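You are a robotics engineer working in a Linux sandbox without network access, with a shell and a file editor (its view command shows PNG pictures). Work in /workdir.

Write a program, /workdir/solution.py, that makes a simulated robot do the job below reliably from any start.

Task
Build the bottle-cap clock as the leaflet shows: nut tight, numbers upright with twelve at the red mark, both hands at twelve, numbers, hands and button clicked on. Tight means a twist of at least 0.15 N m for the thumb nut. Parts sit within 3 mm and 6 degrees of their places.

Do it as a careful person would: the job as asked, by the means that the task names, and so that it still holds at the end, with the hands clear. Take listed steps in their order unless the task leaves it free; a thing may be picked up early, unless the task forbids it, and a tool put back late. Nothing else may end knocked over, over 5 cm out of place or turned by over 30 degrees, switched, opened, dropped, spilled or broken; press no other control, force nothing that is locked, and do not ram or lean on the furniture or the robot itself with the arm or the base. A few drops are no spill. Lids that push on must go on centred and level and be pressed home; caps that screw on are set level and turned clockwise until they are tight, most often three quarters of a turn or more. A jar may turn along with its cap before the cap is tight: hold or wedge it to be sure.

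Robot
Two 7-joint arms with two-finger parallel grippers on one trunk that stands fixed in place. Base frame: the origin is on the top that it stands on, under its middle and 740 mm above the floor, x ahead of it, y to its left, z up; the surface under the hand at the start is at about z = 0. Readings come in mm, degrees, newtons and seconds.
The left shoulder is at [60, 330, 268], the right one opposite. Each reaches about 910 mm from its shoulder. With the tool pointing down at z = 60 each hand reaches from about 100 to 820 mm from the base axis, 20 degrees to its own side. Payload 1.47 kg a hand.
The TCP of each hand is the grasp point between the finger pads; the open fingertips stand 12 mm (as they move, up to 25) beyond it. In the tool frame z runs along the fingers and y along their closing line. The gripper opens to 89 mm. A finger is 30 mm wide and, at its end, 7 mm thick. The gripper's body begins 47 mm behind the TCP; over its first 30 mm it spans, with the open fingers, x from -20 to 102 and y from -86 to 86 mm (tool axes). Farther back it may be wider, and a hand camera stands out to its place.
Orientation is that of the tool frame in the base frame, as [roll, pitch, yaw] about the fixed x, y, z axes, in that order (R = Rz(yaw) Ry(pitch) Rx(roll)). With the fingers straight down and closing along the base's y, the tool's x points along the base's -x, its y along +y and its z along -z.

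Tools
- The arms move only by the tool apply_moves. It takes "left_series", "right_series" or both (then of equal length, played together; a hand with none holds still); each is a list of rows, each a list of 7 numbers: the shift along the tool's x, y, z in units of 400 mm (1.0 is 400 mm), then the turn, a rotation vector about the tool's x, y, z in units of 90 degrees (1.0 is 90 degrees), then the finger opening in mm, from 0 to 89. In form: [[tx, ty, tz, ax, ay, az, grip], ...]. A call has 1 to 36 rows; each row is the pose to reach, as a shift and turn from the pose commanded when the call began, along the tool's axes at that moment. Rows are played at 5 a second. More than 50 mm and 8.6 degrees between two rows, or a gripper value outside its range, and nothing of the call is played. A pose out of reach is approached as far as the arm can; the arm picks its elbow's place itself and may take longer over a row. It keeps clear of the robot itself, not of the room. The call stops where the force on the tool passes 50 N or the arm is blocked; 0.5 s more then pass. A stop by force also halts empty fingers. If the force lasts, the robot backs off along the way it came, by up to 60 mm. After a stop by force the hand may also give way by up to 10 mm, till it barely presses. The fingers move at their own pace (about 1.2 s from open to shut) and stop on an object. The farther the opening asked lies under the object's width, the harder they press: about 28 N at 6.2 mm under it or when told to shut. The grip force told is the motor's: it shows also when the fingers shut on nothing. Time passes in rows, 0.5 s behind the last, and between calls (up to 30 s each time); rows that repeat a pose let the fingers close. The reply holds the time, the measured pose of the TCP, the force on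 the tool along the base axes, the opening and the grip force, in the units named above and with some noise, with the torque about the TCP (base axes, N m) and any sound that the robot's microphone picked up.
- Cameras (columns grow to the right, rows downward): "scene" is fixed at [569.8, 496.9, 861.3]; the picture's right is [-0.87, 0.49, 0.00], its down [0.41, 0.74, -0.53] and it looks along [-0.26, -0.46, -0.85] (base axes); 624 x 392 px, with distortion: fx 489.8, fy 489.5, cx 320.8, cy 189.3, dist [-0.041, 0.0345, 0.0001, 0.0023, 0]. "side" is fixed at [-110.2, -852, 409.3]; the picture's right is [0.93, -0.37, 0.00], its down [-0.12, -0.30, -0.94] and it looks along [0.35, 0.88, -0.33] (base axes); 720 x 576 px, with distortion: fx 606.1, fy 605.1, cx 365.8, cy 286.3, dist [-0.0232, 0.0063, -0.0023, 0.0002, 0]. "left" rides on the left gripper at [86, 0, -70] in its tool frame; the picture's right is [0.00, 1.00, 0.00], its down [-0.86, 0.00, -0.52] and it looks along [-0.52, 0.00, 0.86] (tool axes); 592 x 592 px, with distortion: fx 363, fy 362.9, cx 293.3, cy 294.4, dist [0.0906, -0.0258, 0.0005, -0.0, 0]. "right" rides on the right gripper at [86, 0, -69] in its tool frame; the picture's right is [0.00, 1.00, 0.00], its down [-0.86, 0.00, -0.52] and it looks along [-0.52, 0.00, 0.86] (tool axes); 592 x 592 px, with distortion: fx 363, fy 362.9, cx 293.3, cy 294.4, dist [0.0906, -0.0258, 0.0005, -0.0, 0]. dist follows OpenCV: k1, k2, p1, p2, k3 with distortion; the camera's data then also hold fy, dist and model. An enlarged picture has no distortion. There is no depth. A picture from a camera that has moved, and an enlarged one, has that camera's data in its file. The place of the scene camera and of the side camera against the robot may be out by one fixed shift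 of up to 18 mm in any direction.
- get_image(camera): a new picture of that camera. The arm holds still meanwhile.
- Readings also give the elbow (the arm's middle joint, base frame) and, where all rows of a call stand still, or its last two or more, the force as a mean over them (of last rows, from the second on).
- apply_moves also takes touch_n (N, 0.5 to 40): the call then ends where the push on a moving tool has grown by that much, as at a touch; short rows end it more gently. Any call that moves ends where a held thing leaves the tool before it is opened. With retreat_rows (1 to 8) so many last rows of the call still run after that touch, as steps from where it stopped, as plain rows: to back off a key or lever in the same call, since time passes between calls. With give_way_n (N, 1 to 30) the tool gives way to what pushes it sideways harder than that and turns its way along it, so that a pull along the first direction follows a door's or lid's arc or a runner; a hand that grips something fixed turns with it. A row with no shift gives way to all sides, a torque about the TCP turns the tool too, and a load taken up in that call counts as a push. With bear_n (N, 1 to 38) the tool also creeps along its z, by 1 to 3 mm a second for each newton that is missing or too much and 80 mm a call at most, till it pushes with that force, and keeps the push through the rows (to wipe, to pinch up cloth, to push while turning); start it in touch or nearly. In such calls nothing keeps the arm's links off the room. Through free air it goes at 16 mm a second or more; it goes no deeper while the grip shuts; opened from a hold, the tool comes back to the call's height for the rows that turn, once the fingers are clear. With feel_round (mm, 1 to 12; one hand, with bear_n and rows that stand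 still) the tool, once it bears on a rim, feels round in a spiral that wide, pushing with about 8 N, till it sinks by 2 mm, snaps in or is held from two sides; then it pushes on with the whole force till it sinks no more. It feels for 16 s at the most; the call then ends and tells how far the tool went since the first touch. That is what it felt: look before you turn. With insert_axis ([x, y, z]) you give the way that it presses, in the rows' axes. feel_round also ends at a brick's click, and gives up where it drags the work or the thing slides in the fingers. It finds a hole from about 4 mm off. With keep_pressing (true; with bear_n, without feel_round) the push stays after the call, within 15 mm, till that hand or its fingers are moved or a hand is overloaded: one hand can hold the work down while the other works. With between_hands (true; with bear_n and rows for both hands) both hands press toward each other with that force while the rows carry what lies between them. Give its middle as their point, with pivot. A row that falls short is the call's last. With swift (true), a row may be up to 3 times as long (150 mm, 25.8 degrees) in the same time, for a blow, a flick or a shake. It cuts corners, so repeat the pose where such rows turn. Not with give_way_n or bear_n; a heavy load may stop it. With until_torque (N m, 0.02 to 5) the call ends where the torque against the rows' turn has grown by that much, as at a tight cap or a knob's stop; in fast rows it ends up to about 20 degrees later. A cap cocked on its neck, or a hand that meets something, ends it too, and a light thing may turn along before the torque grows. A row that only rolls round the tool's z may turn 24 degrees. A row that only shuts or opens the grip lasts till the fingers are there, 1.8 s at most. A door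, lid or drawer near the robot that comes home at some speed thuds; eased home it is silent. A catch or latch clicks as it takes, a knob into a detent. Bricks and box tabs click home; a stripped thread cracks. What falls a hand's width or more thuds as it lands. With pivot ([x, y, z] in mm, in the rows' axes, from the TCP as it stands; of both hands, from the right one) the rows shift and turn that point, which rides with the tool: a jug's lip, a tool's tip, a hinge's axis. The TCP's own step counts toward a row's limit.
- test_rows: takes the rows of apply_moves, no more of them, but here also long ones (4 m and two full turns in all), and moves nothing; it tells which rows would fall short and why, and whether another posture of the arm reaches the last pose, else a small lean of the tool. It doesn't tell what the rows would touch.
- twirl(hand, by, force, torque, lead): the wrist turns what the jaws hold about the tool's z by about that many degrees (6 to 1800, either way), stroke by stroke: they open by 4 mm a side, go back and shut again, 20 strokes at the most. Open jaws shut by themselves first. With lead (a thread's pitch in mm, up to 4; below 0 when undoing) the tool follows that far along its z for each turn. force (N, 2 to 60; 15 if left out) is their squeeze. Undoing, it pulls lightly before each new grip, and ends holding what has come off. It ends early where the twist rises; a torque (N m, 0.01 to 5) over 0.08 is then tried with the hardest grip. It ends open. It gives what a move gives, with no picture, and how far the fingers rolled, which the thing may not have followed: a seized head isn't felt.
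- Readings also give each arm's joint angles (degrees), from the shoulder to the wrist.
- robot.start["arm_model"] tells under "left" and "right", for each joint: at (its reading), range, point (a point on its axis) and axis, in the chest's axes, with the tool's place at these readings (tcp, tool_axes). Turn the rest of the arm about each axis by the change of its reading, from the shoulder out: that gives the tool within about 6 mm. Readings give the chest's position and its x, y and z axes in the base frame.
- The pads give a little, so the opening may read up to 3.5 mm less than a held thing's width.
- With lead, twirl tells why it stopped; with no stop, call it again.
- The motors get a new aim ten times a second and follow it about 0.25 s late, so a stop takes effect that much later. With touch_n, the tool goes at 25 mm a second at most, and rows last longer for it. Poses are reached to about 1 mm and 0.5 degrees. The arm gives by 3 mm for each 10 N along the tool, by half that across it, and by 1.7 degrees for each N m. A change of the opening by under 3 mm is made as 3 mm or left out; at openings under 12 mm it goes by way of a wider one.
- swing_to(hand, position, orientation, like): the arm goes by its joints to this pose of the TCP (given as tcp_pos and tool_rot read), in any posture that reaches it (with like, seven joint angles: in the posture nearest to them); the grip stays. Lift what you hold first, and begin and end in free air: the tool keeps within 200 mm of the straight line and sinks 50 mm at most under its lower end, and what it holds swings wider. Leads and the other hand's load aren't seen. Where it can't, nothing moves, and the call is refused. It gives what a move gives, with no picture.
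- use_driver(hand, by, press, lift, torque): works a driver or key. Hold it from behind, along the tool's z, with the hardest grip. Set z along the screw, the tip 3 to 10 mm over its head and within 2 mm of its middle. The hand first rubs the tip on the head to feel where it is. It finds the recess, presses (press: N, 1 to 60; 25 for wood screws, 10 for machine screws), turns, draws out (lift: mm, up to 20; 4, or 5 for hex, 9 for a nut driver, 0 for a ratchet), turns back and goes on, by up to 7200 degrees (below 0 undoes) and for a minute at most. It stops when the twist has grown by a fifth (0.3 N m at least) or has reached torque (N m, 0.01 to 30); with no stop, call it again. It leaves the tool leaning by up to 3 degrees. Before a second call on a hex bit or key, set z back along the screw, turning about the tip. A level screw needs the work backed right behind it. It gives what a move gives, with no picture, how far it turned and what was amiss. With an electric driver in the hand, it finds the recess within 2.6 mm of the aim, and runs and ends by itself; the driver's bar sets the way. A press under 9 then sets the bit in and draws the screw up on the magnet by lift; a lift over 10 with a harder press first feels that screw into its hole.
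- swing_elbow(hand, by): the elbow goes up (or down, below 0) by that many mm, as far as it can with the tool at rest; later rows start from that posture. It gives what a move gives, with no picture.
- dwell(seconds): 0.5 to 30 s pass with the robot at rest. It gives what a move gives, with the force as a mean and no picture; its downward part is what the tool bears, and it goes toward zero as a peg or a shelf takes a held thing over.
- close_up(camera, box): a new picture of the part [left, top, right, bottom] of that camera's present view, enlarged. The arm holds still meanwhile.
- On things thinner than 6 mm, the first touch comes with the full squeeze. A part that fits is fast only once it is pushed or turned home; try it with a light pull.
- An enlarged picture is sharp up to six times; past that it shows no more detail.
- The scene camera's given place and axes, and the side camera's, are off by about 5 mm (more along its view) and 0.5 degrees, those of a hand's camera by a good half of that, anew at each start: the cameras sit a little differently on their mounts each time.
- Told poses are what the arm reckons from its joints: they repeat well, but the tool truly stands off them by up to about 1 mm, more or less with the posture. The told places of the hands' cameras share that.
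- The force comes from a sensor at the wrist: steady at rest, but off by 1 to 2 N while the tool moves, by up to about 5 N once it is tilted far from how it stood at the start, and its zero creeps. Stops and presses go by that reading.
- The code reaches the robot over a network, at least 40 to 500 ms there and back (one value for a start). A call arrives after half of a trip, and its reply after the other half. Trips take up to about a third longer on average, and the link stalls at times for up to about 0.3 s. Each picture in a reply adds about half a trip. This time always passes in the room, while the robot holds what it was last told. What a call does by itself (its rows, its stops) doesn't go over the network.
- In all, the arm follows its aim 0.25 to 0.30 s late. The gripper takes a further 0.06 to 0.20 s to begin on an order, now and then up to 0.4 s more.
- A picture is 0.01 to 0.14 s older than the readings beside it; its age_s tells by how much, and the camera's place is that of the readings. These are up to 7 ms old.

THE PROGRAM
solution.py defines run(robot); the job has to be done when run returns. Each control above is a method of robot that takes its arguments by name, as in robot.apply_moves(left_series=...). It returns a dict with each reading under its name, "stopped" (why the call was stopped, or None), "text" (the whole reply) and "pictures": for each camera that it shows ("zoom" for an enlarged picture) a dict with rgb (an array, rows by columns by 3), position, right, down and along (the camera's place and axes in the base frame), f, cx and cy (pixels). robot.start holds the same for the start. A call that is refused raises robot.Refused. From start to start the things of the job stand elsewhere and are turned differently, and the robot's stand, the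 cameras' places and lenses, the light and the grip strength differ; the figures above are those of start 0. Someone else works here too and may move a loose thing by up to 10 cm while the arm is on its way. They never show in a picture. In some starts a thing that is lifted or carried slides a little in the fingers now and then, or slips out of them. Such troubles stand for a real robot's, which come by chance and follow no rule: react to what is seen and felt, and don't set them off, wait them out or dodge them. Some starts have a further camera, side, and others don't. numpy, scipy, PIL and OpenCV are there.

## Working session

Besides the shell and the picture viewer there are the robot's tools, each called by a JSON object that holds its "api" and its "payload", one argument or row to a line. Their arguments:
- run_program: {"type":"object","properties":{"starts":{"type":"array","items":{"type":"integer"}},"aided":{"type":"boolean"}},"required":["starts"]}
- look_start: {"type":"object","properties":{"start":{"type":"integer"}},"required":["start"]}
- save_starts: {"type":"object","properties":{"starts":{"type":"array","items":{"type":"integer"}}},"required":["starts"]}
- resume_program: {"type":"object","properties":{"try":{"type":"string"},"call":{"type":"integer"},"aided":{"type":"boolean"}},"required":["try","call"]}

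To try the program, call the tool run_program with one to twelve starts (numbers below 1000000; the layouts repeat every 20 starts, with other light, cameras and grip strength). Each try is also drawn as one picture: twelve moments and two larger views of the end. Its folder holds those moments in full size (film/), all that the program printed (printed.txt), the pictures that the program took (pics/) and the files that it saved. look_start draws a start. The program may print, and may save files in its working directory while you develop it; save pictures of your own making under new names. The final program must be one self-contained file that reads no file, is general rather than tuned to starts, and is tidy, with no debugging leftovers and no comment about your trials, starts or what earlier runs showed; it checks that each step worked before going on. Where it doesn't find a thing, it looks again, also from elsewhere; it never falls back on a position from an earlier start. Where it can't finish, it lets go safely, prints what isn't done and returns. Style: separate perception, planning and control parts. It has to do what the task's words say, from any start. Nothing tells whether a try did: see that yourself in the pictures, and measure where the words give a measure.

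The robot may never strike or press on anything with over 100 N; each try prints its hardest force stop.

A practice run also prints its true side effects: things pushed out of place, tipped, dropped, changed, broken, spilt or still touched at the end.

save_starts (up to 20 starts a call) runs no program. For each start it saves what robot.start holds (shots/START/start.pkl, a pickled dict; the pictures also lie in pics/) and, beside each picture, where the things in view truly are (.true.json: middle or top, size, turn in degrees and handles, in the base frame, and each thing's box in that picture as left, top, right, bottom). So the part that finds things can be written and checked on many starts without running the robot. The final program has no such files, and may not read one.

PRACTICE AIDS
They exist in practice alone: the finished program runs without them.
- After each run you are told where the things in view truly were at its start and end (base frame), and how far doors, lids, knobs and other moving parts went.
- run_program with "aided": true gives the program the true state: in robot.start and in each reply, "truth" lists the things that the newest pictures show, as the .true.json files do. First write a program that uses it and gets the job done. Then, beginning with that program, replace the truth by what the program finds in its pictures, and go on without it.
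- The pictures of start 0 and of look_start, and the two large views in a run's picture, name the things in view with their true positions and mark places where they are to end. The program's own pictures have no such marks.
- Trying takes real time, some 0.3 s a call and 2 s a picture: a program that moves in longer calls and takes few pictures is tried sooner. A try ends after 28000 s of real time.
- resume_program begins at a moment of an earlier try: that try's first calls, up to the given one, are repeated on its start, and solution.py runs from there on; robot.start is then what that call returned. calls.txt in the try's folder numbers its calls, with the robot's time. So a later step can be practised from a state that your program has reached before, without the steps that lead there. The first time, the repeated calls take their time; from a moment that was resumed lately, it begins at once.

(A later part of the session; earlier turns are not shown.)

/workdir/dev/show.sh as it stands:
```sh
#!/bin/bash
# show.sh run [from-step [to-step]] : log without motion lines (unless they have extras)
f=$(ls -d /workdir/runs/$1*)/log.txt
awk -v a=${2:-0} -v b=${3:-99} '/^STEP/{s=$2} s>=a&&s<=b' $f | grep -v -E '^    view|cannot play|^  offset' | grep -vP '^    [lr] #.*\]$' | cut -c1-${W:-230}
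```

```bash
cd /workdir && cat dev/log.py; W=200 dev/show.sh 036_start69 6 9 | head -120
```

```text
# ---- development logging (not part of the final program) ----
import pickle as _pk, time as _tm, traceback as _tb, os as _os, json as _js, builtins as _bi
_LOG=open('log.txt','a'); _N=[0]; _T0=_tm.time(); _CALLS=[0]; _LASTV=[None]
def L(*a):
    _bi.print(*[np.round(x,2).tolist() if isinstance(x,np.ndarray) else (round(float(x),2) if isinstance(x,(float,np.floating)) else x) for x in a],file=_LOG,flush=True)
def print(*a): L('PRINT',*a); _bi.print(*a)
def P6(p): return None if p is None else np.r_[place_of(p),yaw_of(p),tilt_of(p)]
def _wrap(owner,name):
    def deco(f):
        old=owner[name] if isinstance(owner,dict) else getattr(owner,name)
        def new(*a,**k): return f(old,*a,**k)
        if isinstance(owner,dict): owner[name]=new
        else: setattr(owner,name,new)
    return deco
_G=globals()
@_wrap(Arm,'note')
def _(old,self,reply):
    old(self,reply)
    extra=[l for l in reply['text'].split('\n') if not l.startswith(('left_','right_','chest','time_s')) and 'joints allow' not in l and l.strip() and not l.startswith('truth')]
    if reply is not self.robot.start: L('   ',self.side[0],'#%d'%_CALLS[0],reply['time_s'],np.r_[place_of(self.tool),yaw_of(self.tool),180-tilt_of(self.tool)].round(1),'w',self.width,'F',self.force,*[e.replace('; the commanded pose now lies on the row\'s line, as far along as the tool got','').replace('the force on the tool changed by as much as was asked','TOUCH')[:330] for e in extra])
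@_wrap(Arm,'look')
def _(old,self,point=None,size=None):
    v=old(self,point,size); _N[0]+=1; v.n=_N[0]
    _pk.dump(dict(rgb=v.rgb.astype(np.uint8),f=v.focal,cx=v.centre[0],cy=v.centre[1],position=v.told[:3,3],right=v.told[:3,0],down=v.told[:3,1],along=v.told[:3,2],tcp=place_of(v.tool),R=v.tool[:3,:3],w=self.width,offset=self.lens.offset,cast=self.lens.cast,side=self.side),open(f'v{v.n:03d}.pkl','wb'))
    L('    view',v.n,self.side[0],'#%d'%_CALLS[0]); _LASTV[0]=v
    return v
@_wrap(Arm,'rehearse')
def _(old,self,poses):
    r=old(self,poses)
    if 'fall short' in r: L('    cannot play',P6(poses[-1]),re.sub(r'row [0-9, ]+ \(|; it does with.*','',r.replace('\n',' '))[:200])
    return r
@_wrap(_G,'pose_in_fingers')
def _(old,view,part,guess,middle):
    _QUIET[0]=1
    try: pose,shown=old(view,part,guess,middle)
    finally: _QUIET[0]=0
    d=six_of(inverse(view.tool)@pose@inverse(guess)@view.tool); m=carry(inverse(view.tool),middle)
    L('  held' if length(d[3:])<3.5 else '  SLID',part.name,'v',view.n,P6(pose),'tool d',np.r_[carry(motion(d),m)-m,d[3:]],'shown',shown)
    SHOW(view,[(part.shape,pose)]+([(part.label,pose)] if part.label else []))
    return pose,shown
def SHOW(v,items,tag=''):
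    im=np.clip(v.rgb[:,:,::-1]*1.2,0,255).astype(np.uint8).copy()
    for shape,pose in items:
        for q in edges_in_sight(v,shape,pose,(),False)[1]: cv2.circle(im,(int(q[0]*16),int(q[1]*16)),14,(255,0,255),-1,cv2.LINE_AA,4)
    cv2.imwrite(f'o{getattr(v,"n",0):03d}{tag}.jpg',im)
_QUIET=[0]
@_wrap(_G,'refine')
def _(old,views,part,guess,spread,reach,others=()):
    pose,shown=old(views,part,guess,spread,reach,others)
    if not _QUIET[0]:
        L('  refine',part.name,'v',[getattr(v,'n',0) for v in views],P6(pose),'d',six_of(inverse(guess)@pose),'shown',shown)
        if len(views)==1: SHOW(views[0],[(part.shape,pose)]+([(part.label,pose)] if part.label else []))
    return pose,shown
@_wrap(_G,'pose_near')
def _(old,views,part,*a):
    _QUIET[0]=1; t=_tm.process_time()
    try: pose=old(views,part,*a); shown=pose is not None and refine(views,part,pose,(.1,)*6,0.4,a[2])[1]
    finally: _QUIET[0]=0
    L('  near',part.name,[v.n for v in views],P6(pose),'shown',shown,'cpu',_tm.process_time()-t)
    for v in views: SHOW(v,[(part.shape,pose)] if pose is not None else [])
    return pose
@_wrap(_G,'agreement')
def _(old,views,shape,pose,paint=None,others=()):
    r=old(views,shape,pose,paint,others)
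    name={id(CRADLE.shape):'cradle',id(DIAL.shape):'dial',id(SHAFT):'shaft',id(POSTS):'posts'}.get(id(shape))
    if name and not _QUIET[0]:
        L('  agree',name,[getattr(v,'n',0) for v in views],P6(pose),r)
        for v in views: SHOW(v,[(shape,pose)])
    return r
@_wrap(_G,'calibrate')
def _(old,views,*a):
    r=old(views,*a); L('  lens',six_of(views[0].lens.offset),views[0].lens.cast); return r
@_wrap(_G,'find_large')
def _(old,views,thing,*a):
    r=old(views,thing,*a); L('  large',thing.name,P6(r)); return r
@_wrap(_G,'read_tray')
def _(old,view,tray):
    r=old(view,tray); L('  tray',P6(tray),{c.number:P6(p).round().tolist()[:4] for c,p in r.items()}); SHOW(view,[(TRAY.shape,tray)]+[(c.label,p) for c,p in r.items()]); return r
@_wrap(Handler,'plan')
def _(old,self,part,*a):
    t=_tm.process_time(); r=old(self,part,*a); s=self.bench.poses[part]
    tl=lambda p: np.r_[place_of(p),yaw_of(p),180-tilt_of(p)].round(1)
    L('  plan',part.name,*(('L' if r.chain.foot[1]>0 else 'R','grasp',tl(s@r.grasp),'to',tl(r.target@r.grasp),'part',P6(r.target),'room',r.room,'hold',place_of(inverse(r.grasp))) if r else ('NONE',)),'cpu',_tm.process_time()-t); return r
@_wrap(Builder,'offset')
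def _(old,self,part):
    r=old(self,part)
    if r[0]<20: L('  offset',part.name,np.array(r))
    return r
for _n in ('take','insert','tighten','aim','touch_top','press_home','confirm','let_go','search','locate','set_down','check_load','measure_shaft','look_over','put_aside','read_caps','clear_round','shove'):
    if hasattr(Builder,_n):
        @_wrap(Builder,_n)
        def _(old,self,*a,_n=_n):
            L(' >',_n,*[x.name if isinstance(x,Thing) else x for x in a if isinstance(x,Thing) or (isinstance(x,np.ndarray) and x.ndim==1)]); return old(self,*a)
class _Proxy:
    def __init__(s,robot): s._r=robot; s.start=robot.start; s.Refused=robot.Refused
    def __getattr__(s,name):
        f=getattr(s._r,name)
        def call(**k):
            _CALLS[0]+=1
            try: s.last=f(**k)
            except s.Refused as e: L('    REFUSED',name,str(e)[:300]); raise
            return s.last
        return call
def _kit(): return {t.name:t for t in (CRADLE,STRIP,TRAY,*LEAFLET)}
class _Pk(_pk.Pickler):
    def persistent_id(s,o):
        if isinstance(o,Thing): return o.name
        if isinstance(o,_Proxy): return '@robot'
def _save(b,i):
    for v in b.overviews: v._paints={}
    _Pk(open(f'state{i:02d}.pkl','wb')).dump(dict(b=b.__dict__,i=i,calls=_CALLS[0]))
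def _load(path,robot):
    class U(_pk.Unpickler):
        def persistent_load(s,k): return robot if k=='@robot' else _kit()[k]
        def find_class(s,m,n): return _G[n] if n in _G and isinstance(_G[n],type) and not m.startswith(('numpy','scipy')) else super().find_class(m,n)
    return U(open(path,'rb')).load()
class _Pk2(_Pk):
    def reducer_override(s,o):
        if isinstance(o,type) and _G.get(o.__name__) is o and o.__module__==Arm.__module__: return (_bi.eval,('__KIT__["%s"]'%o.__name__,))
        return NotImplemented
_bi.__KIT__=_G; _Pk=_Pk2
_STATE=[None]; _OPT=_js.load(open('/workdir/dev/opt.json')) if _os.path.exists('/workdir/dev/opt.json') else {}
@_wrap(Builder,'__init__')
def _(old,self,robot):
    if 'left' in robot.start.get('pictures',{}): return old(self,robot)
    st=_STATE[0]=_load(_OPT['resume'],robot); self.__dict__.update(st['b']); _CALLS[0]=st['calls']
    for k,v in _OPT.get('attrs',{}).items(): self.__dict__.setdefault(k,eval(v))
@_wrap(Builder,'steps')
def _(old,self):
    for i,step in enumerate(old(self)):
        if _STATE[0] and i<_STATE[0]['i']: continue
        if i>=_OPT.get('stop',99): return
        L('STEP',i,getattr(step,'__name__',None) or step.args[0].name,'after call',_CALLS[0],'real',round(_tm.time()-_T0))
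        try: _save(self,i)
        except Exception: L(_tb.format_exc())
        yield step
@_wrap(_G,'run')
def _(old,robot):
    try: old(_Proxy(robot))
    except Exception: L(_tb.format_exc()); _bi.print(_tb.format_exc()[-600:])
    L('real',_tm.time()-_T0,'calls',_CALLS[0],'views',_N[0])
@_wrap(Builder,'__init__')
def _(old,self,robot):
    old(self,robot)
    for k,v in list(self.last_seen.items()):
        if np.shape(v)==(3,): self.last_seen[k]=frame(v)
    if not hasattr(self.bench,'back_row'):
        self.bench.back_row=box((BACK_ROW + 15, TABLE_X[1] + 100), TABLE_Y, (0, 230)); self.bench.stands=[s for s in self.bench.stands if abs(s.high[2]-28)>1e-6]
    _RNG[0]=np.random.default_rng(int(abs(sum(robot.start['left_joint angles']))*10)+_OPT.get('seed',0))
    for part in LEAFLET:
        for pat,spec in _OPT.get('drops',{}).items():
            if re.fullmatch(pat,part.name) and _RNG[0].random()<spec[0]: _DROP[part]=_RNG[0].uniform(*spec[1:])
    if _DROP: L('DROPS',{p.name:round(v,2) for p,v in _DROP.items()})
@_wrap(_G,'hand_on_shaft')
def _(old,view,part,seat,others):
    _QUIET[0]=1
    try: pose,shown=old(view,part,seat,others)
    finally: _QUIET[0]=0
    L('  onshaft',part.name,'v',view.n,P6(inverse(seat)@pose),'shown',shown); SHOW(view,[(part.shape,pose)])
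    return pose,shown

_DROP={}; _RNG=[None]
@_wrap(Arm,'follow')
def _(old,self,way,pace=40.0):
    if self.load and self.load.part in _DROP and length((place_of(way[-1])-place_of(self.aim))[:2])>60:
        f=_DROP.pop(self.load.part); steps=subdivide([self.aim,*way],pace)[:34]
        d=np.cumsum([length(place_of(b)-place_of(a)) for a,b in zip([self.aim]+steps,steps)])
        k=int(np.searchsorted(d,f*d[-1])); steps=steps[:k+3]; steps+=steps[-1:]*2
        while gap_between(self.aim,steps[-1])[1]>165: steps.pop()
        rows=self.rows(steps); k=max(0,min(k-1,len(steps)-3))
        for r in list(rows.values())[0][k:]: r[6]=min(89,self.load.width+8)
        L('INJECT',self.load.part.name,'at',carry(steps[k]@self.load.hold,self.load.part.middle))
        self.note(self.robot.apply_moves(**rows)); self.reckon(); self.set_fingers(self.opening)
        raise Trouble('INJECTED drop')
    return old(self,way,pace)
@_wrap(Builder,'carry_out')
def _(old,self,step):
    try: return old(self,step)
    except Trouble as e:
        if not _OPT.get('drops') or not hasattr(step,'args') or not step.args[0].number: raise
        L('PRINT SKIPPED',step.args[0].name,str(e)); self.let_go()
STEP 6 cap 12 after call 257 real 246
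  plan cap 12 L grasp [175.3, -22.4, 45.6, -24.5, 0.0] to [428.0, 199.0, 59.9, -75.5, 0.1] part [428.01, 199.0, 37.33, -0.54, 0.05] room 8.0 hold [0.0, -0.0, 22.59] cpu 0.46
 > take cap 12
  refine cap 12 v [1] [175.19, -22.56, 22.99, 48.93, 0.0] d [-0.22, -0.05, -0.01, 0.0, 0.0, -1.61] shown 1.0
 > insert cap 12
INJECT cap 12 at [196.45, -16.42, 50.61]
PRINT Setback: INJECTED drop.
 > let_go
 > search cap 12
 > read_caps
  tray [188.04, -45.21, 0.0, 30.57, 0.0] {3: [193.0, 49.0, 23.0, 16.0], 6: [246.0, -40.0, 23.0, 26.0], 9: [148.0, 23.0, 23.0, 21.0], 1: [228.0, -112.0, 23.0, 41.0], 4: [183.0, -138.0, 23.0, 61.0], 7: 
  tray [189.07, -45.27, 0.0, 30.55, 0.0] {12: [157.0, -94.0, 23.0, 36.0]}
  plan cap 12 L grasp [156.9, -93.7, 47.1, 35.6, 0.0] to [428.0, 199.0, 61.4, -0.5, 0.1] part [428.01, 199.0, 37.33, -0.54, 0.05] room 8.0 hold [0.0, -0.0, 24.09] cpu 1.27
 > take cap 12
  refine cap 12 v [4] [157.2, -93.54, 23.01, 35.43, 0.0] d [0.32, 0.01, 0.01, 0.0, 0.0, -0.12] shown 0.82
 > insert cap 12
 > check_load
  held cap 12 v 5 [427.4, 199.24, 50.69, 0.11, 0.5] tool d [-0.65, -0.31, 0.11, 0.69, -0.15, -0.58] shown 0.81
  agree dial [6] [345.96, 200.22, 27.99, -0.55, 0.04] 0.93
 > aim cap 12
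  refine cap 12 v [7] [428.35, 199.28, 36.84, -0.6, 0.1] d [0.06, -0.16, -0.25, 0.04, 0.24, -0.01] shown 0.81
 > touch_top cap 12
 > press_home cap 12
PRINT Setback: the cap 12 does not click.
 > let_go
 > aim cap 12
  refine cap 12 v [8] [427.7, 199.28, 37.3, -0.42, 0.16] d [-0.65, -0.01, 0.46, 0.05, -0.24, 0.18] shown 0.83
 > touch_top cap 12
 > press_home cap 12
PRINT Setback: the cap 12 does not click.
 > let_go
 > aim cap 12
  refine cap 12 v [9] [427.83, 199.38, 37.38, -0.4, 0.05] d [0.13, 0.1, 0.08, -0.04, 0.12, 0.01] shown 0.84
 > touch_top cap 12
 > press_home cap 12
PRINT Setback: the cap 12 does not click.
 > let_go
 > aim cap 12
  refine cap 12 v [10] [427.76, 199.57, 37.35, -0.39, 0.08] d [-0.08, 0.19, -0.03, -0.09, -0.05, 0.02] shown 0.85
 > touch_top cap 12
 > press_home cap 12
PRINT Setback: the cap 12 does not click.
 > let_go
 > aim cap 12
  refine cap 12 v [11] [428.44, 199.91, 36.86, -0.21, 0.53] d [0.68, 0.34, -0.49, -0.24, 0.51, 0.18] shown 0.83
 > touch_top cap 12
 > press_home cap 12
PRINT Setback: the cap 12 does not click.
 > let_go
 > aim cap 12
  refine cap 12 v [12] [428.65, 200.07, 37.12, 0.08, 0.2] d [0.21, 0.16, 0.26, 0.19, -0.27, 0.29] shown 0.83
 > touch_top cap 12
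 > press_home cap 12
PRINT Setback: the cap 12 does not click.
 > let_go
 > aim cap 12
  refine cap 12 v [13] [428.42, 200.16, 37.3, 0.38, 0.08] d [-0.23, 0.09, 0.18, 0.14, -0.25, 0.3] shown 0.82
 > touch_top cap 12
 > press_home cap 12
PRINT Setback: the cap 12 does not click.
PRINT SKIPPED cap 12 a step failed 8 times
 > let_go
STEP 7 cap 3 after call 455 real 412
  plan cap 3 L grasp [194.2, 49.0, 45.6, -44.4, 0.0] to [345.2, 118.2, 59.8, -60.6, 0.0] part [345.18, 118.22, 37.19, -0.55, 0.04] room 8.0 hold [-0.0, -0.0, 22.59] cpu 0.2
 > take cap 3
  refine cap 3 v [14] [193.18, 48.48, 23.02, 15.54, 0.0] d [-1.08, -0.24, 0.02, 0.0, 0.0, -0.02] shown 1.0
 > insert cap 3
INJECT cap 3 at [309.25, 92.52, 62.15]
PRINT Setback: INJECTED drop.
 > let_go
 > search cap 3
 > read_caps
  tray [188.19, -45.24, 0.0, 30.56, 0.0] {6: [246.0, -41.0, 23.0, 26.0], 9: [148.0, 23.0, 23.0, 21.0], 1: [228.0, -112.0, 23.0, 41.0], 4: [183.0, -138.0, 23.0, 61.0], 7: [104.0, -4.0, 23.0, 41.0], 10:
  tray [188.82, -45.5, 0.0, 30.54, 0.0] {12: [220.0, 4.0, 23.0, 56.0], 3: [273.0, -86.0, 23.0, 66.0]}
  plan cap 3 L grasp [272.7, -85.9, 47.1, 35.5, 0.0] to [345.2, 118.2, 61.3, -30.6, 0.0] part [345.18, 118.22, 37.19, -0.55, 0.04] room 8.0 hold [0.0, -0.0, 24.09] cpu 1.04
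 > take cap 3
  refine cap 3 v [17] [273.23, -85.01, 23.1, 64.95, 0.0] d [1.03, -0.13, 0.1, 0.0, 0.0, -0.59] shown 0.93
 > insert cap 3
 > check_load
  held cap 3 v 18 [344.18, 118.43, 49.7, -0.24, 0.43] tool d [-1.06, -0.0, -0.3, 0.51, -0.29, -0.11] shown 0.95
  agree dial [19] [346.43, 199.78, 28.2, -0.4, 0.09] 0.87
 > aim cap 3
  refine cap 3 v [20] [346.1, 117.68, 36.89, -0.24, 0.25] d [0.24, -0.06, -0.3, 0.2, 0.3, -0.0] shown 0.94
 > touch_top cap 3
 > press_home cap 3
PRINT Setback: the cap 3 does not click.
 > let_go
 > aim cap 3
  refine cap 3 v [21] [346.42, 117.19, 37.25, -0.68, 0.26] d [0.33, -0.49, 0.36, 0.01, 0.01, -0.43] shown 0.92
 > touch_top cap 3
 > press_home cap 3
PRINT Setback: the cap 3 does not click.
 > let_go
 > aim cap 3
  refine cap 3 v [22] [346.33, 118.0, 37.06, -0.22, 0.24] d [-0.1, 0.82, -0.19, -0.29, -0.01, 0.46] shown 0.92
 > touch_top cap 3
 > press_home cap 3
PRINT Setback: the cap 3 does not click.
 > let_go
 > aim cap 3
  refine cap 3 v [23] [345.97, 117.61, 37.48, -0.13, 0.35] d [-0.36, -0.4, 0.42, 0.41, -0.42, 0.09] shown 0.93
 > touch_top cap 3
 > press_home cap 3
PRINT Setback: the cap 3 does not click.
 > let_go
 > aim cap 3
  refine cap 3 v [24] [345.87, 117.51, 37.37, -0.36, 0.14] d [-0.11, -0.1, -0.11, -0.13, 0.2, -0.23] shown 0.91
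 > touch_top cap 3
 > press_home cap 3
PRINT Setback: the cap 3 does not click.
 > let_go
 > aim cap 3
  refine cap 3 v [25] [346.07, 117.49, 37.25, -0.79, 0.17] d [0.2, -0.02, -0.12, -0.13, 0.19, -0.43] shown 0.92
 > touch_top cap 3
 > press_home cap 3
PRINT Setback: the cap 3 does not click.
 > let_go
 > aim cap 3
  refine cap 3 v [26] [345.73, 117.63, 37.44, -0.74, 0.13] d [-0.34, 0.14, 0.19, 0.09, -0.25, 0.05] shown 0.91
 > touch_top cap 3
```

```bash
cd /workdir && cat src/p2* ; cat src/p3*
```

```text
# ---------------------------------------------------------------------------
# Perception: pictures, colours and the fitting of shapes to edges
# ---------------------------------------------------------------------------

TABLE_TINT = np.array([-0.23, -0.19])
HOUSING_SLOPE = 0.72  # Below this slope of its rays a camera may see its own gripper.

# For each paint: log(red / green), log(blue / green) and brightness, each as
# the four corners of a trapezoid of membership.
ANY = (-1e4, -1e3, 1e3, 1e4)
PAINTS = {
    "table": ((-0.6, -0.45, -0.16, -0.08), (-0.7, -0.5, -0.05, 0.05), ANY),
    "wood": ((0.04, 0.10, 0.45, 0.6), (-0.85, -0.7, -0.18, -0.1), ANY),
    "orange": ((0.19, 0.27, 0.5, 0.65), (-0.85, -0.7, -0.3, -0.2), ANY),
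    "pale": ((-0.14, -0.08, 0.06, 0.12), (-0.3, -0.22, 0.15, 0.25), (70, 100, 300, 301)),
    "black": ((-0.19, -0.12, 0.14, 0.24), (-0.3, -0.14, 0.2, 0.3), (-2, -1, 80, 110)),
    "steel": ((-0.16, -0.1, 0.05, 0.1), (-0.16, -0.08, 0.3, 0.4), (35, 55, 300, 301)),
    "red": ((0.45, 0.7, 9, 10), (-0.6, -0.4, 0.3, 0.4), ANY),
    "blue": ((-10, -9, -0.15, -0.02), (0.1, 0.3, 9, 10), ANY),
    "yellow": ((-0.35, -0.2, 0.5, 0.7), (-10, -9, -0.8, -0.6), ANY),
    "teal": ((-10, -9, -0.6, -0.42), (-0.5, -0.4, 0.05, 0.15), ANY),
}


def log_tint(rgb):
    logs = np.log(rgb + 4)
    return logs[..., [0, 2]] - logs[..., 1:2]


@dataclass
class Lens:
    """What has been learnt about one hand's camera."""
    offset: np.ndarray = field(default_factory=lambda: np.eye(4))
    cast: np.ndarray = field(default_factory=lambda: np.zeros(2))

    def learn_cast(self, view):
        tint = log_tint(view.smooth)[(view.paint("table") > 0.5) & view.clear]
        if len(tint) > 5000:
            self.cast = np.median(tint, axis=0) - TABLE_TINT


class View:
    """An undistorted picture of a hand's camera, and the fingers that stand in it."""

    def __init__(self, picture, lens, tool, fingers):
        self.rgb = picture["rgb"].astype(np.float32)
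        self.smooth = cv2.GaussianBlur(self.rgb, (0, 0), 1.0)
        self.focal, self.centre = picture["f"], np.array([picture["cx"], picture["cy"]])
        self.told = told_pose(picture)
        self.lens, self.tool, self.fingers = lens, tool, fingers
        self.size = np.array(self.rgb.shape[1::-1])
        self.clear = ~self.cover(fingers, tool, grow=6)
        self.clear[max(0, round(self.centre[1] + HOUSING_SLOPE * self.focal)):] = False
        self._paints = {}

    @property
    def pose(self):
        return self.told @ self.lens.offset

    def pixels_of(self, in_camera):
        return in_camera[..., :2] / np.maximum(in_camera[..., 2:], 1.0) * self.focal + self.centre

    def project(self, points):
        return self.pixels_of(carry(inverse(self.pose), points))

    def rays(self, pixels):
        flat = (np.asarray(pixels, float) - self.centre) / self.focal
        return unit(np.concatenate([flat, np.ones_like(flat[..., :1])], axis=-1)) @ self.pose[:3, :3].T

    def at_height(self, pixels, z):
        eye, rays = place_of(self.pose), self.rays(pixels)
        return eye + rays * (z - eye[2]) / rays[..., 2:]

    def scale(self, point):
        """Pixels for each mm at this point."""
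        return self.focal / max(carry(inverse(self.pose), point)[2], 1.0)

    def contains(self, pixels, border=0):
        return np.all((pixels >= border) & (pixels <= self.size - 1 - border), axis=-1)

    def cover(self, solids, pose=np.eye(4), grow=0):
        """The pixels that these solids take up."""
        mask = np.zeros(self.size[::-1], np.uint8)
        for solid in solids:
            pixels = np.clip(self.project(carry(pose, solid.corners)), -3e4, 3e4)
            outline = cv2.convexHull(np.round(pixels).astype(np.int32))
            cv2.fillConvexPoly(mask, outline, 1)
            if grow:
                cv2.polylines(mask, [outline], True, 1, 2 * int(grow))
        return mask > 0

    def paint(self, name):
        """How well each pixel matches a paint, from 0 to 1; glare washes out both a tint and the camera's cast."""
        if name not in self._paints:
            glare = np.interp(self.smooth[..., :2].min(axis=2, keepdims=True), (235, 250), (0, 1))
            tint = (log_tint(self.smooth) - self.lens.cast * (1 - glare)) * (1 + 0.9 * glare)
            channels = tint[..., 0], tint[..., 1], self.smooth[..., 1]
            fits = [np.interp(channel, corners, (0, 1, 1, 0))
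                    for channel, corners in zip(channels, PAINTS[name])]
            self._paints[name] = np.prod(fits, axis=0).astype(np.float32)
        return self._paints[name]


def told_pose(picture):
    axes = np.c_[picture["right"], picture["down"], picture["along"]]
    return frame(picture["position"], Rotation.from_matrix(axes).as_matrix())


def sample(image, pixels, outside=0.0):
    """Bilinear values of an image at a two-dimensional array of pixels."""
    pixels = np.clip(pixels, -1e4, 1e4).astype(np.float32)
    return cv2.remap(image, pixels[..., 0], pixels[..., 1], cv2.INTER_LINEAR,
                     borderMode=cv2.BORDER_CONSTANT, borderValue=outside)


@dataclass
class Edges:
    """Edge points of a shape in one view, and where the picture has them."""
    view: View
    points: np.ndarray
    normals: np.ndarray
    targets: np.ndarray
    weights: np.ndarray
    scale: float

    def misses(self, to_camera):
        """How far each point lies off its edge, in mm."""
        pixels = self.view.pixels_of(carry(to_camera, self.points))
        return np.sum((pixels - self.targets) * self.normals, axis=1) / self.scale


def edges_in_sight(view, shape, pose, others, outline_only):
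    """The shape's edge points that the view can show, with their pixels and outward normals."""
    eye = place_of(view.pose)
    index, outline = shape.visible(carry(inverse(pose), eye))
    if outline_only:
        index = index[outline]
    for solids, where in ((view.fingers, view.tool), (others, np.eye(4))):
        for solid in solids:
            points = carry(inverse(where) @ pose, shape.points[index])
            index = index[~solid.hides(points, carry(inverse(where), eye), skin=0.0)]
    index = index[view.contains(view.project(carry(pose, shape.points[index])), border=4)]
    points = shape.points[index]
    pixels = view.project(carry(pose, points))
    along = unit(view.project(carry(pose, points + 0.1 * shape.directions[index])) - pixels)
    normals = along[:, ::-1] * (1, -1)
    outside = points + 0.1 * (shape.normal_a[index] + shape.normal_b[index])
    outward = np.sum((view.project(carry(pose, outside)) - pixels) * normals, axis=1)
    return index, pixels, normals * np.where(outward < 0, -1, 1)[:, None]


def match_edges(view, shape, pose, reach, paint=None, others=()):
    """Looks for each edge point within reach (mm) of where the pose puts it.

    With a paint only the outline counts, and only where that paint ends.
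    """
    index, pixels, normals = edges_in_sight(view, shape, pose, others, paint is not None)
    scale = view.scale(place_of(pose))
    if len(index) == 0:
        return Edges(view, np.zeros((0, 3)), normals, pixels, np.zeros(0), scale)
    span = max(reach * scale, 2.5)
    steps = np.arange(-math.ceil(span) - 3, math.ceil(span) + 4)
    across = pixels[:, None] + steps[None, :, None] * normals[:, None]
    along = (normals[:, ::-1] * (1, -1))[:, None]
    colours = np.mean([sample(view.smooth, across + k * along) for k in (-1.5, 0, 1.5)], axis=0)
    sharpness = np.linalg.norm(np.gradient(colours, axis=1), axis=2)
    if paint is None:
        logs = np.log(colours + 20)
        cues = np.dstack([0.5 * logs[..., 1], logs[..., 0] - logs[..., 1], logs[..., 2] - logs[..., 1]])
        strength = np.linalg.norm(np.gradient(cues, axis=1), axis=2) / 0.03
        dip = np.maximum(np.gradient(np.gradient(colours[..., 1], axis=1), axis=1), 0)
        stroke = shape.stroke[index]
        strength[stroke], sharpness[stroke] = dip[stroke] / 3, dip[stroke]
    else:
        member = np.mean([sample(view.paint(paint), across + k * along) for k in (-1.5, 0, 1.5)], axis=0)
        strength = np.maximum(-ndimage.gaussian_filter1d(member, 1.5, axis=1, order=1), 0) / 0.08
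    strength *= view.contains(across, border=2)
    peaks = (strength >= np.roll(strength, 1, axis=1)) & (strength >= np.roll(strength, -1, axis=1))
    merit = np.sqrt(strength) * peaks * np.exp(-(steps / span) ** 2) * (np.abs(steps) <= span)
    best = np.clip(merit.argmax(axis=1), 3, len(steps) - 4)
    rows = np.arange(len(index))
    weights = np.clip(strength[rows, best] - 0.2, 0, 1) * (merit.max(axis=1) > 0)
    near = best[:, None] + np.arange(-2, 3)
    best = near[rows, sharpness[rows[:, None], near].argmax(axis=1)]
    before, peak, after = (sharpness[rows, best + k] for k in (-1, 0, 1))
    fraction = np.clip(0.5 * (after - before) / np.maximum(2 * peak - before - after, 1e-6), -0.5, 0.5)
    targets = pixels + (steps[best] + fraction)[:, None] * normals
    return Edges(view, shape.points[index], normals, targets, weights, scale)


def adjust(matches, to_camera, values, spread, tolerance):
    """Robust least squares of the edge misses; spread is each value's prior, 0 to hold it."""
    free = np.flatnonzero(spread)
    values = values.copy()
    trust = np.concatenate([m.weights * 25 / max(m.weights.sum(), 25) for m in matches]) / 0.1 ** 2

    def misses(trial):
        return np.concatenate([m.misses(to_camera(trial, m.view)) for m in matches])

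    for _ in range(4):
        now = misses(values)
        slopes = np.array([(misses(values + 1e-3 * np.eye(len(values))[k]) - now) / 1e-3 for k in free])
        weighted = slopes * trust / (1 + (now / tolerance) ** 2) ** 2
        prior = 1 / spread[free] ** 2
        values[free] -= np.linalg.solve(weighted @ slopes.T + np.diag(prior),
                                        weighted @ now + prior * values[free])
    return values


def agreement(views, shape, pose, paint=None, others=()):
    """The share of the shape's edges that the views show in their place."""
    found = total = 0
    for view in views:
        edges = match_edges(view, shape, pose, 2 * shape.play, paint, others)
        close = np.abs(edges.misses(inverse(view.pose) @ pose)) < max(shape.play, 1.5 / edges.scale)
        found += np.sum(close & (edges.weights > 0.1))
        total += len(close)
    return found / max(total, 12)


def fit(views, shape, guess, spread, reaches, paint=None, others=(), start=None):
    """The pose near the guess at which the shape's edges meet those of the views."""
    spread = np.array(spread, float)
    values = np.zeros(6) if start is None else six_of(inverse(guess) @ start)
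    for reach in reaches:
        matches = [match_edges(view, shape, guess @ motion(values), reach, paint, others) for view in views]
        values = adjust(matches, lambda trial, view: inverse(view.pose) @ guess @ motion(trial),
                        values, spread, max(0.5 * reach, 1.0 / matches[0].scale))
    return guess @ motion(values)


def calibrate(views, shape, guess, own_poses, others):
    """Fits the views' lens and the pose of a shape that each view shows at its own pose; returns the pose."""
    lens = views[0].lens
    spread = np.array([8, 8, 0, 0.2, 0.2, 3, 4, 4, 4, 0.5, 0.5, 0.5])
    values = np.r_[np.zeros(6), six_of(lens.offset)]

    def to_camera(trial, view):
        return inverse(view.told @ motion(trial[6:])) @ guess @ motion(trial[:6])

    matches = [match_edges(view, shape, pose, 0.6, None, others) for view, pose in zip(views, own_poses)]
    for tolerance in (10, 3, 1, 0.5):
        values = adjust(matches, to_camera, values, spread, tolerance)
    lens.offset = motion(values[6:])
    return guess @ motion(values[:6])


# ---------------------------------------------------------------------------
# Perception: finding the things of the kit and reading the caps
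# ---------------------------------------------------------------------------

TABLE_X, TABLE_Y = (-40.0, 740.0), (-880.0, 760.0)
BACK_ROW = 655.0  # Beyond this x the table holds tall things that are no part of the job.
MAP_STEP, LABEL_STEP = 4.0, 0.3
WELL_SEEN, FULLY_SEEN, PLAINLY_SEEN = 0.55, 0.72, 0.9  # shares of a part's edges


def map_grid(x_range=TABLE_X, y_range=TABLE_Y, step=MAP_STEP):
    """Points on the plane z = 0, as an array of x by y by 3."""
    x, y = np.meshgrid(np.arange(*x_range, step), np.arange(*y_range, step), indexing="ij")
    return np.dstack([x, y, np.zeros_like(x)])


def paint_map(views, paint, grid):
    """For each point of the grid: 1 where the views show the paint, -1 where not, 0 where they show nothing."""
    total = seen = 0
    for view in views:
        pixels = view.project(grid)
        clear = sample(view.clear.astype(np.float32), pixels)
        total, seen = total + clear * (2 * sample(view.paint(paint), pixels) - 1), seen + clear
    return total / np.maximum(seen, 1)


def match_pattern(views, thing, grid, yaws, allowed=True):
    """How well at best the thing's pattern shows on the grid, from -1 to 1, and at which level pose."""
    maps = [paint_map(views, patch.paint, grid + patch.z * UP) for patch in thing.pattern]
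    half = math.ceil((0.71 * thing.size + 20) / MAP_STEP)
    best = -1.0, None
    for yaw in yaws:
        score = 0
        for patch, image in zip(thing.pattern, maps):
            kernel = np.zeros((2 * half + 1, 2 * half + 1), np.float32)
            cells = np.round(patch.points @ turn(z=yaw)[:2, :2].T / MAP_STEP).astype(int) + half
            np.add.at(kernel, tuple(cells.T), patch.weight / len(cells))
            score = score + cv2.filter2D(image, -1, kernel, borderType=cv2.BORDER_CONSTANT)
        score = np.where(allowed, score, -9) / sum(abs(patch.weight) for patch in thing.pattern)
        cell = np.unravel_index(score.argmax(), score.shape)
        if score[cell] > best[0]:
            best = float(score[cell]), frame(grid[cell]) @ turn(z=yaw)
    return best


def find_large(views, thing, height=0.0, taken=()):
    """The level pose of a large thing anywhere on the table, but not on the taken solids; or None."""
    grid = map_grid()
    allowed = np.ones(grid.shape[:2], bool)
    for solid in taken:
        allowed &= solid.distance(grid + solid.corners[:, 2].mean() * UP) > 30
    period = 90 if thing in (CRADLE, DIAL) else 180
    score, pose = match_pattern(views, thing, grid + height * UP, np.arange(-period / 2, period / 2, 5), allowed)
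    if score < 0.4:
        return None
    return fit(views, thing.shape, pose, (6, 6, 0, 0, 0, 3), (8, 5, 3, 2))


def find_near(view, thing, guess, held=False):
    """The pose of a large thing within a few cm and degrees of the guess, as one view has it; held keeps it level."""
    (x, y, z), span = place_of(guess), 0.71 * thing.size + 50
    grid = map_grid((x - span, x + span), (y - span, y + span)) + z * UP
    near = np.linalg.norm(grid - (x, y, z), axis=2) < 35
    pose = match_pattern([view], thing, grid, yaw_of(guess) + np.arange(-6, 7, 3), near)[1]
< truncated lines 314-339 >
...y, z) for x, z in ((0, 0), (200, 0), (160, 300))
                                 for y in (points[:, 1].min() - MAP_STEP, points[:, 1].max() + MAP_STEP)]))
    return wedges


def blobs_of(view, part, known, height):
    """Patches of about the part's paint and size that no known solid accounts for, as (merit, view, pixel)."""
    open_view = view.clear & ~view.cover(known, grow=3)
    gap = max(1, round(0.5 * view.scale(view.at_height(view.size / 2, height))))
    mask = cv2.morphologyEx(((view.paint(part.paint) > 0.5) & open_view).astype(np.uint8), cv2.MORPH_CLOSE,
                            np.ones((2 * gap + 1, 2 * gap + 1)))
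    slopes = np.gradient(np.log(view.smooth + 20), axis=(0, 1))
    sharp = ndimage.maximum_filter(np.sqrt(np.square(slopes).sum(axis=(0, 3))), 3) / 0.1
    sharp = np.minimum(sharp, 1) * ndimage.minimum_filter(open_view, 5, mode="constant")
    whole = sum(solid.hull.area for solid in part.shape.solids[:part.painted]) / 4
    blobs = []
    for outline in cv2.findContours(mask, cv2.RETR_EXTERNAL, cv2.CHAIN_APPROX_NONE)[0]:
        moments, outline = cv2.moments(outline), outline[:, 0]
        if moments["m00"] > 4:
            middle = np.array([moments["m10"], moments["m01"]]) / moments["m00"]
            point = view.at_height(middle, height)
            share = (moments["m00"] + len(outline) / 2) / view.scale(point) ** 2 / whole
            if 0.25 < share < 2.6 and TABLE_X[0] < point[0] < BACK_ROW and view.rays(middle)[2] < -0.4:
                solidity = moments["m00"] / cv2.contourArea(cv2.convexHull(outline))
                merit = sharp[outline[:, 1], outline[:, 0]].mean() ** 2 * min(solidity / 0.7, 1)
                blobs.append((merit * math.exp(-math.log(share / 1.2) ** 2 / 2), view, middle))
    return blobs


@functools.lru_cache(maxsize=None)
def orientations(period):
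    """Rotations about 15 degrees apart, for a silhouette that is the same after a turn by period about z."""
    leans = [turn(z=azimuth) @ turn(y=tilt) for tilt in range(0, 181, 15)
             for azimuth in np.linspace(0, 360, max(1, round(24 * math.sin(math.radians(tilt)))), endpoint=False)]
    return np.array([lean @ turn(z=spin) for lean in leans for spin in range(0, period, 15)])


class Silhouettes:
    """Compares a part's painted area with the paint that some views show about a point.

    Paint on a lookalike says little for the part, and its lack where something
    may stand in front says little against it.
    """

    def __init__(self, views, part, point, lookalikes, others):
        self.views, self.part = views, part
        self.solids = part.shape.solids[:part.painted]
        corners = np.vstack([solid.corners for solid in self.solids])
        self.core = (corners.min(axis=0) + corners.max(axis=0)) / 2
        span = 2.3 * np.linalg.norm(corners - self.core, axis=1).max()
        self.cell = max(0.8, span / 50)
        self.side = 2 * math.ceil(span / self.cell / 2) + 1
        self.zooms = [1 / (self.cell * view.scale(point)) for view in views]
        self.maps = []
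        for view, zoom in zip(views, self.zooms):
            shows = 2 * view.paint(part.paint) - 1
            doubtful = np.where(shows > 0, view.cover(lookalikes, grow=2), view.cover(others))
            shows = cv2.GaussianBlur(np.float32(shows * np.where(doubtful, 0.2, 1) * view.clear), (0, 0), 0.4 / zoom)
            self.maps.append(shows)

    def drawn(self, view, zoom, pose):
        """The painted area at a pose, in cells about the part's core."""
        middle, image = view.project(carry(pose, self.core)), np.zeros((3 * self.side,) * 2, np.uint8)
        areas = [(solid.corners, 255) for solid in self.solids]
        if self.part.label and faces(pose, view) > 0:
            areas.append((circle(LABEL_RADIUS, CAP_TOP, 24), 0))
        for corners, value in areas:
            cells = (view.project(carry(pose, corners)) - middle) * 3 * zoom + (len(image) - 1) / 2
            cv2.fillConvexPoly(image, cv2.convexHull(np.round(cells * 16).astype(np.int32)), value, shift=4)
        return cv2.resize(image, (self.side,) * 2, interpolation=cv2.INTER_AREA).astype(np.float32) / 255

    def around(self, point, margin):
        """For each view the paint in cells about a point, with a margin round the silhouette."""
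        half = self.side // 2 + margin
        cells = np.dstack(np.mgrid[-half:half + 1, -half:half + 1][::-1])
        return [sample(shows, view.project(point) + cells / zoom)
                for view, zoom, shows in zip(self.views, self.zooms, self.maps)]

    def search(self, point, rotations, reach, steps):
        """For each rotation: how much paint is covered at best within reach of the point, and at which pose."""
        points = point + np.mgrid[-steps:steps + 1, -steps:steps + 1, -steps:steps + 1].reshape(3, -1).T * reach / steps
        points = points[points[:, 2] > -reach / steps]
        cells = [np.round((view.project(points) - view.project(point)) * zoom).astype(int)
                 for view, zoom in zip(self.views, self.zooms)]
        margin = np.abs(cells).max()
        windows, found = self.around(point, margin), []
        for rotation in rotations:
            pose = frame(point) @ rotation @ frame(-self.core)
            covers = sum(cv2.matchTemplate(window, self.drawn(view, zoom, pose), cv2.TM_CCORR)[y + margin, x + margin]
                         for view, zoom, window, (x, y) in zip(self.views, self.zooms, windows, map(np.transpose, cells)))
            found.append((covers.max(), frame(points[covers.argmax()] - point) @ pose))
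        return sorted(found, key=lambda result: -result[0])

    def cover(self, pose):
        """How much paint is covered at a pose, and how much could be."""
        images = [self.drawn(view, zoom, pose) for view, zoom in zip(self.views, self.zooms)]
        return np.sum(np.multiply(images, self.around(carry(pose, self.core), 0))), np.sum(images)

    def candidates(self, point, period):
        """The best level pose, and the best few at any tilt that differ."""
        rough = [pose for _, pose in self.search(point, orientations(period), 24, 8)]
        rough = rough[:60] + [pose for pose in rough if tilt_of(pose) < 1][:4]
        poses = [pose for _, pose in sorted((
            self.search(carry(pose, self.core), [frame(rotation=pose[:3, :3])], 4, 4)[0] for pose in rough),
            key=lambda result: -result[0])]
        chosen = [next(pose for pose in poses if tilt_of(pose) < 1)]
        for pose in poses:
            gaps = [gap_between(pose, other) for other in chosen[1:]]
            if len(chosen) < 4 and all(distance > self.part.size / 2 or angle > 25 for distance, angle in gaps):
                chosen.append(pose)
        return chosen


def pose_near(views, part, point, lookalikes, others):
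    """The part's pose, however it lies near the point, from two or more views; None if they don't show it."""
    silhouettes = Silhouettes(views, part, point, lookalikes, others)
    candidates = silhouettes.candidates(point, 360 if part in HANDS else 90 if part is MOVEMENT else 15)
    most_cover = max(1, *(silhouettes.cover(pose)[0] for pose in candidates))
    spins = turns(90) if part is MOVEMENT else [np.eye(4), turn(z=15)] if part is NUT else [np.eye(4)]
    body = Shape(silhouettes.solids)
    best = 0, None
    for (guess, tipping), side in itertools.product(zip(candidates, (0, 12, 12, 12)), (np.eye(4), part.turned_over(np.eye(4)))):
        rough = fit(views, body, guess @ side, (3, 3, 3, tipping, tipping, 12), (4, 3, 2, 1.5, 1), part.paint, others)
        for spin in spins:
            pose, shown = refine(views, part, rough @ spin, (2, 2, 2, 4, 4, 6), 2 if part is MOVEMENT else 1, others)
            cover, whole = silhouettes.cover(pose)
            sunk = max(0, -2 - carry(pose, part.corners)[:, 2].min())
            merit = shown + cover / most_cover - sunk / 10
            if part is MOVEMENT:
                merit += agreement(views, HANGER, pose, None, [*others, body.solids[0].moved(pose)]) / 2
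            if merit > best[0] and shown > WELL_SEEN and shown + cover / whole > 1.05:
                best = merit, pose
    return best[1]


def pose_in_fingers(view, part, guess, middle):
    """The pose of a held part, which may have slid about the middle of the grip, and the share of it that shows."""
    def refined(start):
        return refine([view], part, start, (1.5, 1.5, 0.5, 3, 3, 4), 2)

    pivot = frame(middle, view.tool[:3, :3])
    slides = [pivot @ motion(sign * step) @ inverse(pivot)
              for step in np.diag((4, 0, 3, 9, 9, 9)) if step.any() for sign in (1, -1)]
    pose, shown = refined(guess)
    for _ in range(4):
        if shown > PLAINLY_SEEN:
            break
        best = max((refined(slide @ pose) for slide in slides), key=lambda found: found[1])
        if best[1] < shown + 0.04:
            break
        pose, shown = best
    return refined(pose) if gap_between(guess, pose)[1] > 3 else (pose, shown)


def hand_on_shaft(view, hand, seat, others):
    """The pose of a hand that hangs at any turn on the shaft, and the share of it that shows.

    A loose hand rests above its seat, and its blade droops.
    """
    reach = hand.corners[:, 0].max()
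    along = np.arange(13, reach - 5, 2.0)
    probes = np.array([[(x, y, 1.4) for x in along] for y in (0, -9, 9)])
    shows = np.where(view.clear, view.paint(hand.paint) - 0.5, 0).astype(np.float32)
    found = []
    for height, droop in ((0, 0), (2, 0), (2, 5), (7, 3)):
        poses = [shift(z=height) @ seat @ spin @ turn(y=droop) for spin in turns(1.5)]
        blade, *flanks = np.array([sample(shows, view.project(carry(pose, probes))).mean(axis=1) for pose in poses]).T
        guess = poses[ndimage.uniform_filter1d(2 * blade - sum(flanks), 7, mode="wrap").argmax()]
        pose, shown = refine([view], hand, guess, (0.7, 0.7, 1.5, 3, 3, 5), 3, others)
        in_view = sample(view.clear.astype(np.float32), view.project(carry(pose, probes[:1]))).mean()
        found.append((pose, shown if in_view > 0.6 else 0.0))
    return max(found, key=lambda result: result[1])


def refine(views, part, guess, spread, reach, others=()):
    """The part's pose within reach of the guess, and the share of its edges that show there."""
    reaches = [step for step in (3, 2, 1.4, 1, 0.7, 0.5, 0.4) if step <= reach]
    if not part.label:
        pose = fit(views, part.shape, guess, spread, reaches, None, others)
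        return pose, share_shown(views, part.shape, pose, None, others)
    facing = sorted((view for view in views if faces(guess, view) > 0.25), key=lambda view: -faces(guess, view))
    if facing:
        score, start = match_label(facing[0], part, guess, reach + 3)
        if score > 0.65:
            pose = fit(facing, part.label, frame(place_of(guess), start[:3, :3]), spread, (0.7, 0.5, 0.4, 0.3), None, others, start)
            shown = share_shown(facing, part.label, pose, None, others)
            return pose, shown if shown > PLAINLY_SEEN or read_label(facing[0], pose, 2)[1] is part else 0.0
        if faces(guess, facing[0]) > 0.4:
            return guess, 0.0
    pose = fit(views, part.shape, guess, (*spread[:5], 0), [*reaches[:-2], 1], part.paint, others)
    inside = [sample(view.paint(part.paint), view.project(carry(pose, [circle(6, CAP_TOP)]))).mean()
              for view in views if faces(pose, view) < -0.6]
    if np.mean(inside or [1]) < 0.3:
        return pose, 0.0
    return pose, 0.5 + 0.3 * share_shown(views, part.shape, pose, part.paint, others)


def faces(pose, view):
    """How squarely the top of a thing faces the camera, from -1 to 1."""
    return unit(place_of(view.pose) - place_of(pose)) @ pose[:3, 2]


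def share_shown(views, shape, pose, paint, others):
    """The share of a shape's edges that show; between several views the arm's own errors are allowed for."""
    if len(views) == 1:
        return agreement(views, shape, pose, paint, others)
    own_poses = [fit([view], shape, pose, (0.3, 0.3, 0.3, 0, 0, 0), (1, 0.5), paint, others) for view in views]
    return np.mean([agreement([view], shape, own, paint, others) for view, own in zip(views, own_poses)])


@functools.lru_cache(maxsize=None)
def label_kernels(number):
    """The disc of a label, and for each 5 degrees of turn its print with mean 0 and length 1."""
    half = round(10.2 / LABEL_STEP)
    disc = (np.hypot(*np.mgrid[-half:half + 1, -half:half + 1]) <= half).astype(np.float32)
    kernels = []
    for spin in turns(5):
        ink = np.zeros(disc.shape, np.uint8)
        outlines = [np.round((carry(spin, outline)[:, 1::-1] / LABEL_STEP + half) * 16).astype(np.int32)
                    for outline in number_outlines(number)]
        ink = cv2.GaussianBlur(cv2.fillPoly(ink, outlines, 255, shift=4).astype(np.float32), (0, 0), 0.8)
        kernel = (ink[disc > 0].mean() - ink) * disc
        kernels.append((spin, kernel / length(kernel)))
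    return disc, kernels


def match_label(view, cap, guess, reach):
    """How well at best the cap's number shows within reach of the guess, from 0 to 1, and at which pose."""
    disc, kernels = label_kernels(cap.number)
    span = (len(disc) // 2 + round(reach / LABEL_STEP)) * LABEL_STEP
    grid = map_grid(*[(-span, span + LABEL_STEP / 2)] * 2, LABEL_STEP)
    image = sample(view.smooth.max(axis=2), view.project(carry(guess, grid + CAP_TOP * UP))) + 10
    paper = cv2.morphologyEx(image, cv2.MORPH_CLOSE, cv2.getStructuringElement(cv2.MORPH_ELLIPSE, (15, 15)))
    image = 200 * (image / paper - 1)
    sums, squares = (cv2.matchTemplate(values, disc, cv2.TM_CCORR) for values in (image, image * image))
    contrast = np.sqrt(np.maximum(squares - sums ** 2 / disc.sum(), 25 * disc.sum()))
    best = 0.0, guess
    for spin, kernel in kernels:
        score = cv2.matchTemplate(image, kernel, cv2.TM_CCORR) / contrast
        row, column = np.unravel_index(score.argmax(), score.shape)
        if score[row, column] > best[0]:
            best = float(score[row, column]), guess @ frame(grid[row + len(disc) // 2, column + len(disc) // 2]) @ spin
    return best


def read_label(view, guess, reach):
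    """The cap whose number shows best within reach of the guess, as (score, cap, pose)."""
    matches = [(*match_label(view, cap, guess, reach), cap) for cap in CAPS]
    score, pose, cap = max(matches, key=lambda match: match[0])
    return score, cap, pose


def read_tray(view, tray):
    """The poses of the caps that the view shows on the tray's posts."""
    labels = sorted((read_label(view, tray @ frame(place), 5) for place in TRAY_PLACES), key=lambda label: label[0])
    return {cap: pose for score, cap, pose in labels if score > 0.8}


def bare_table(views, grid):
    """For each point of the grid, how far the nearest spot is that the views don't show as bare table."""
    bare = ndimage.binary_closing(paint_map(views, "table", grid) > 0)
    return ndimage.distance_transform_edt(bare) * MAP_STEP
```

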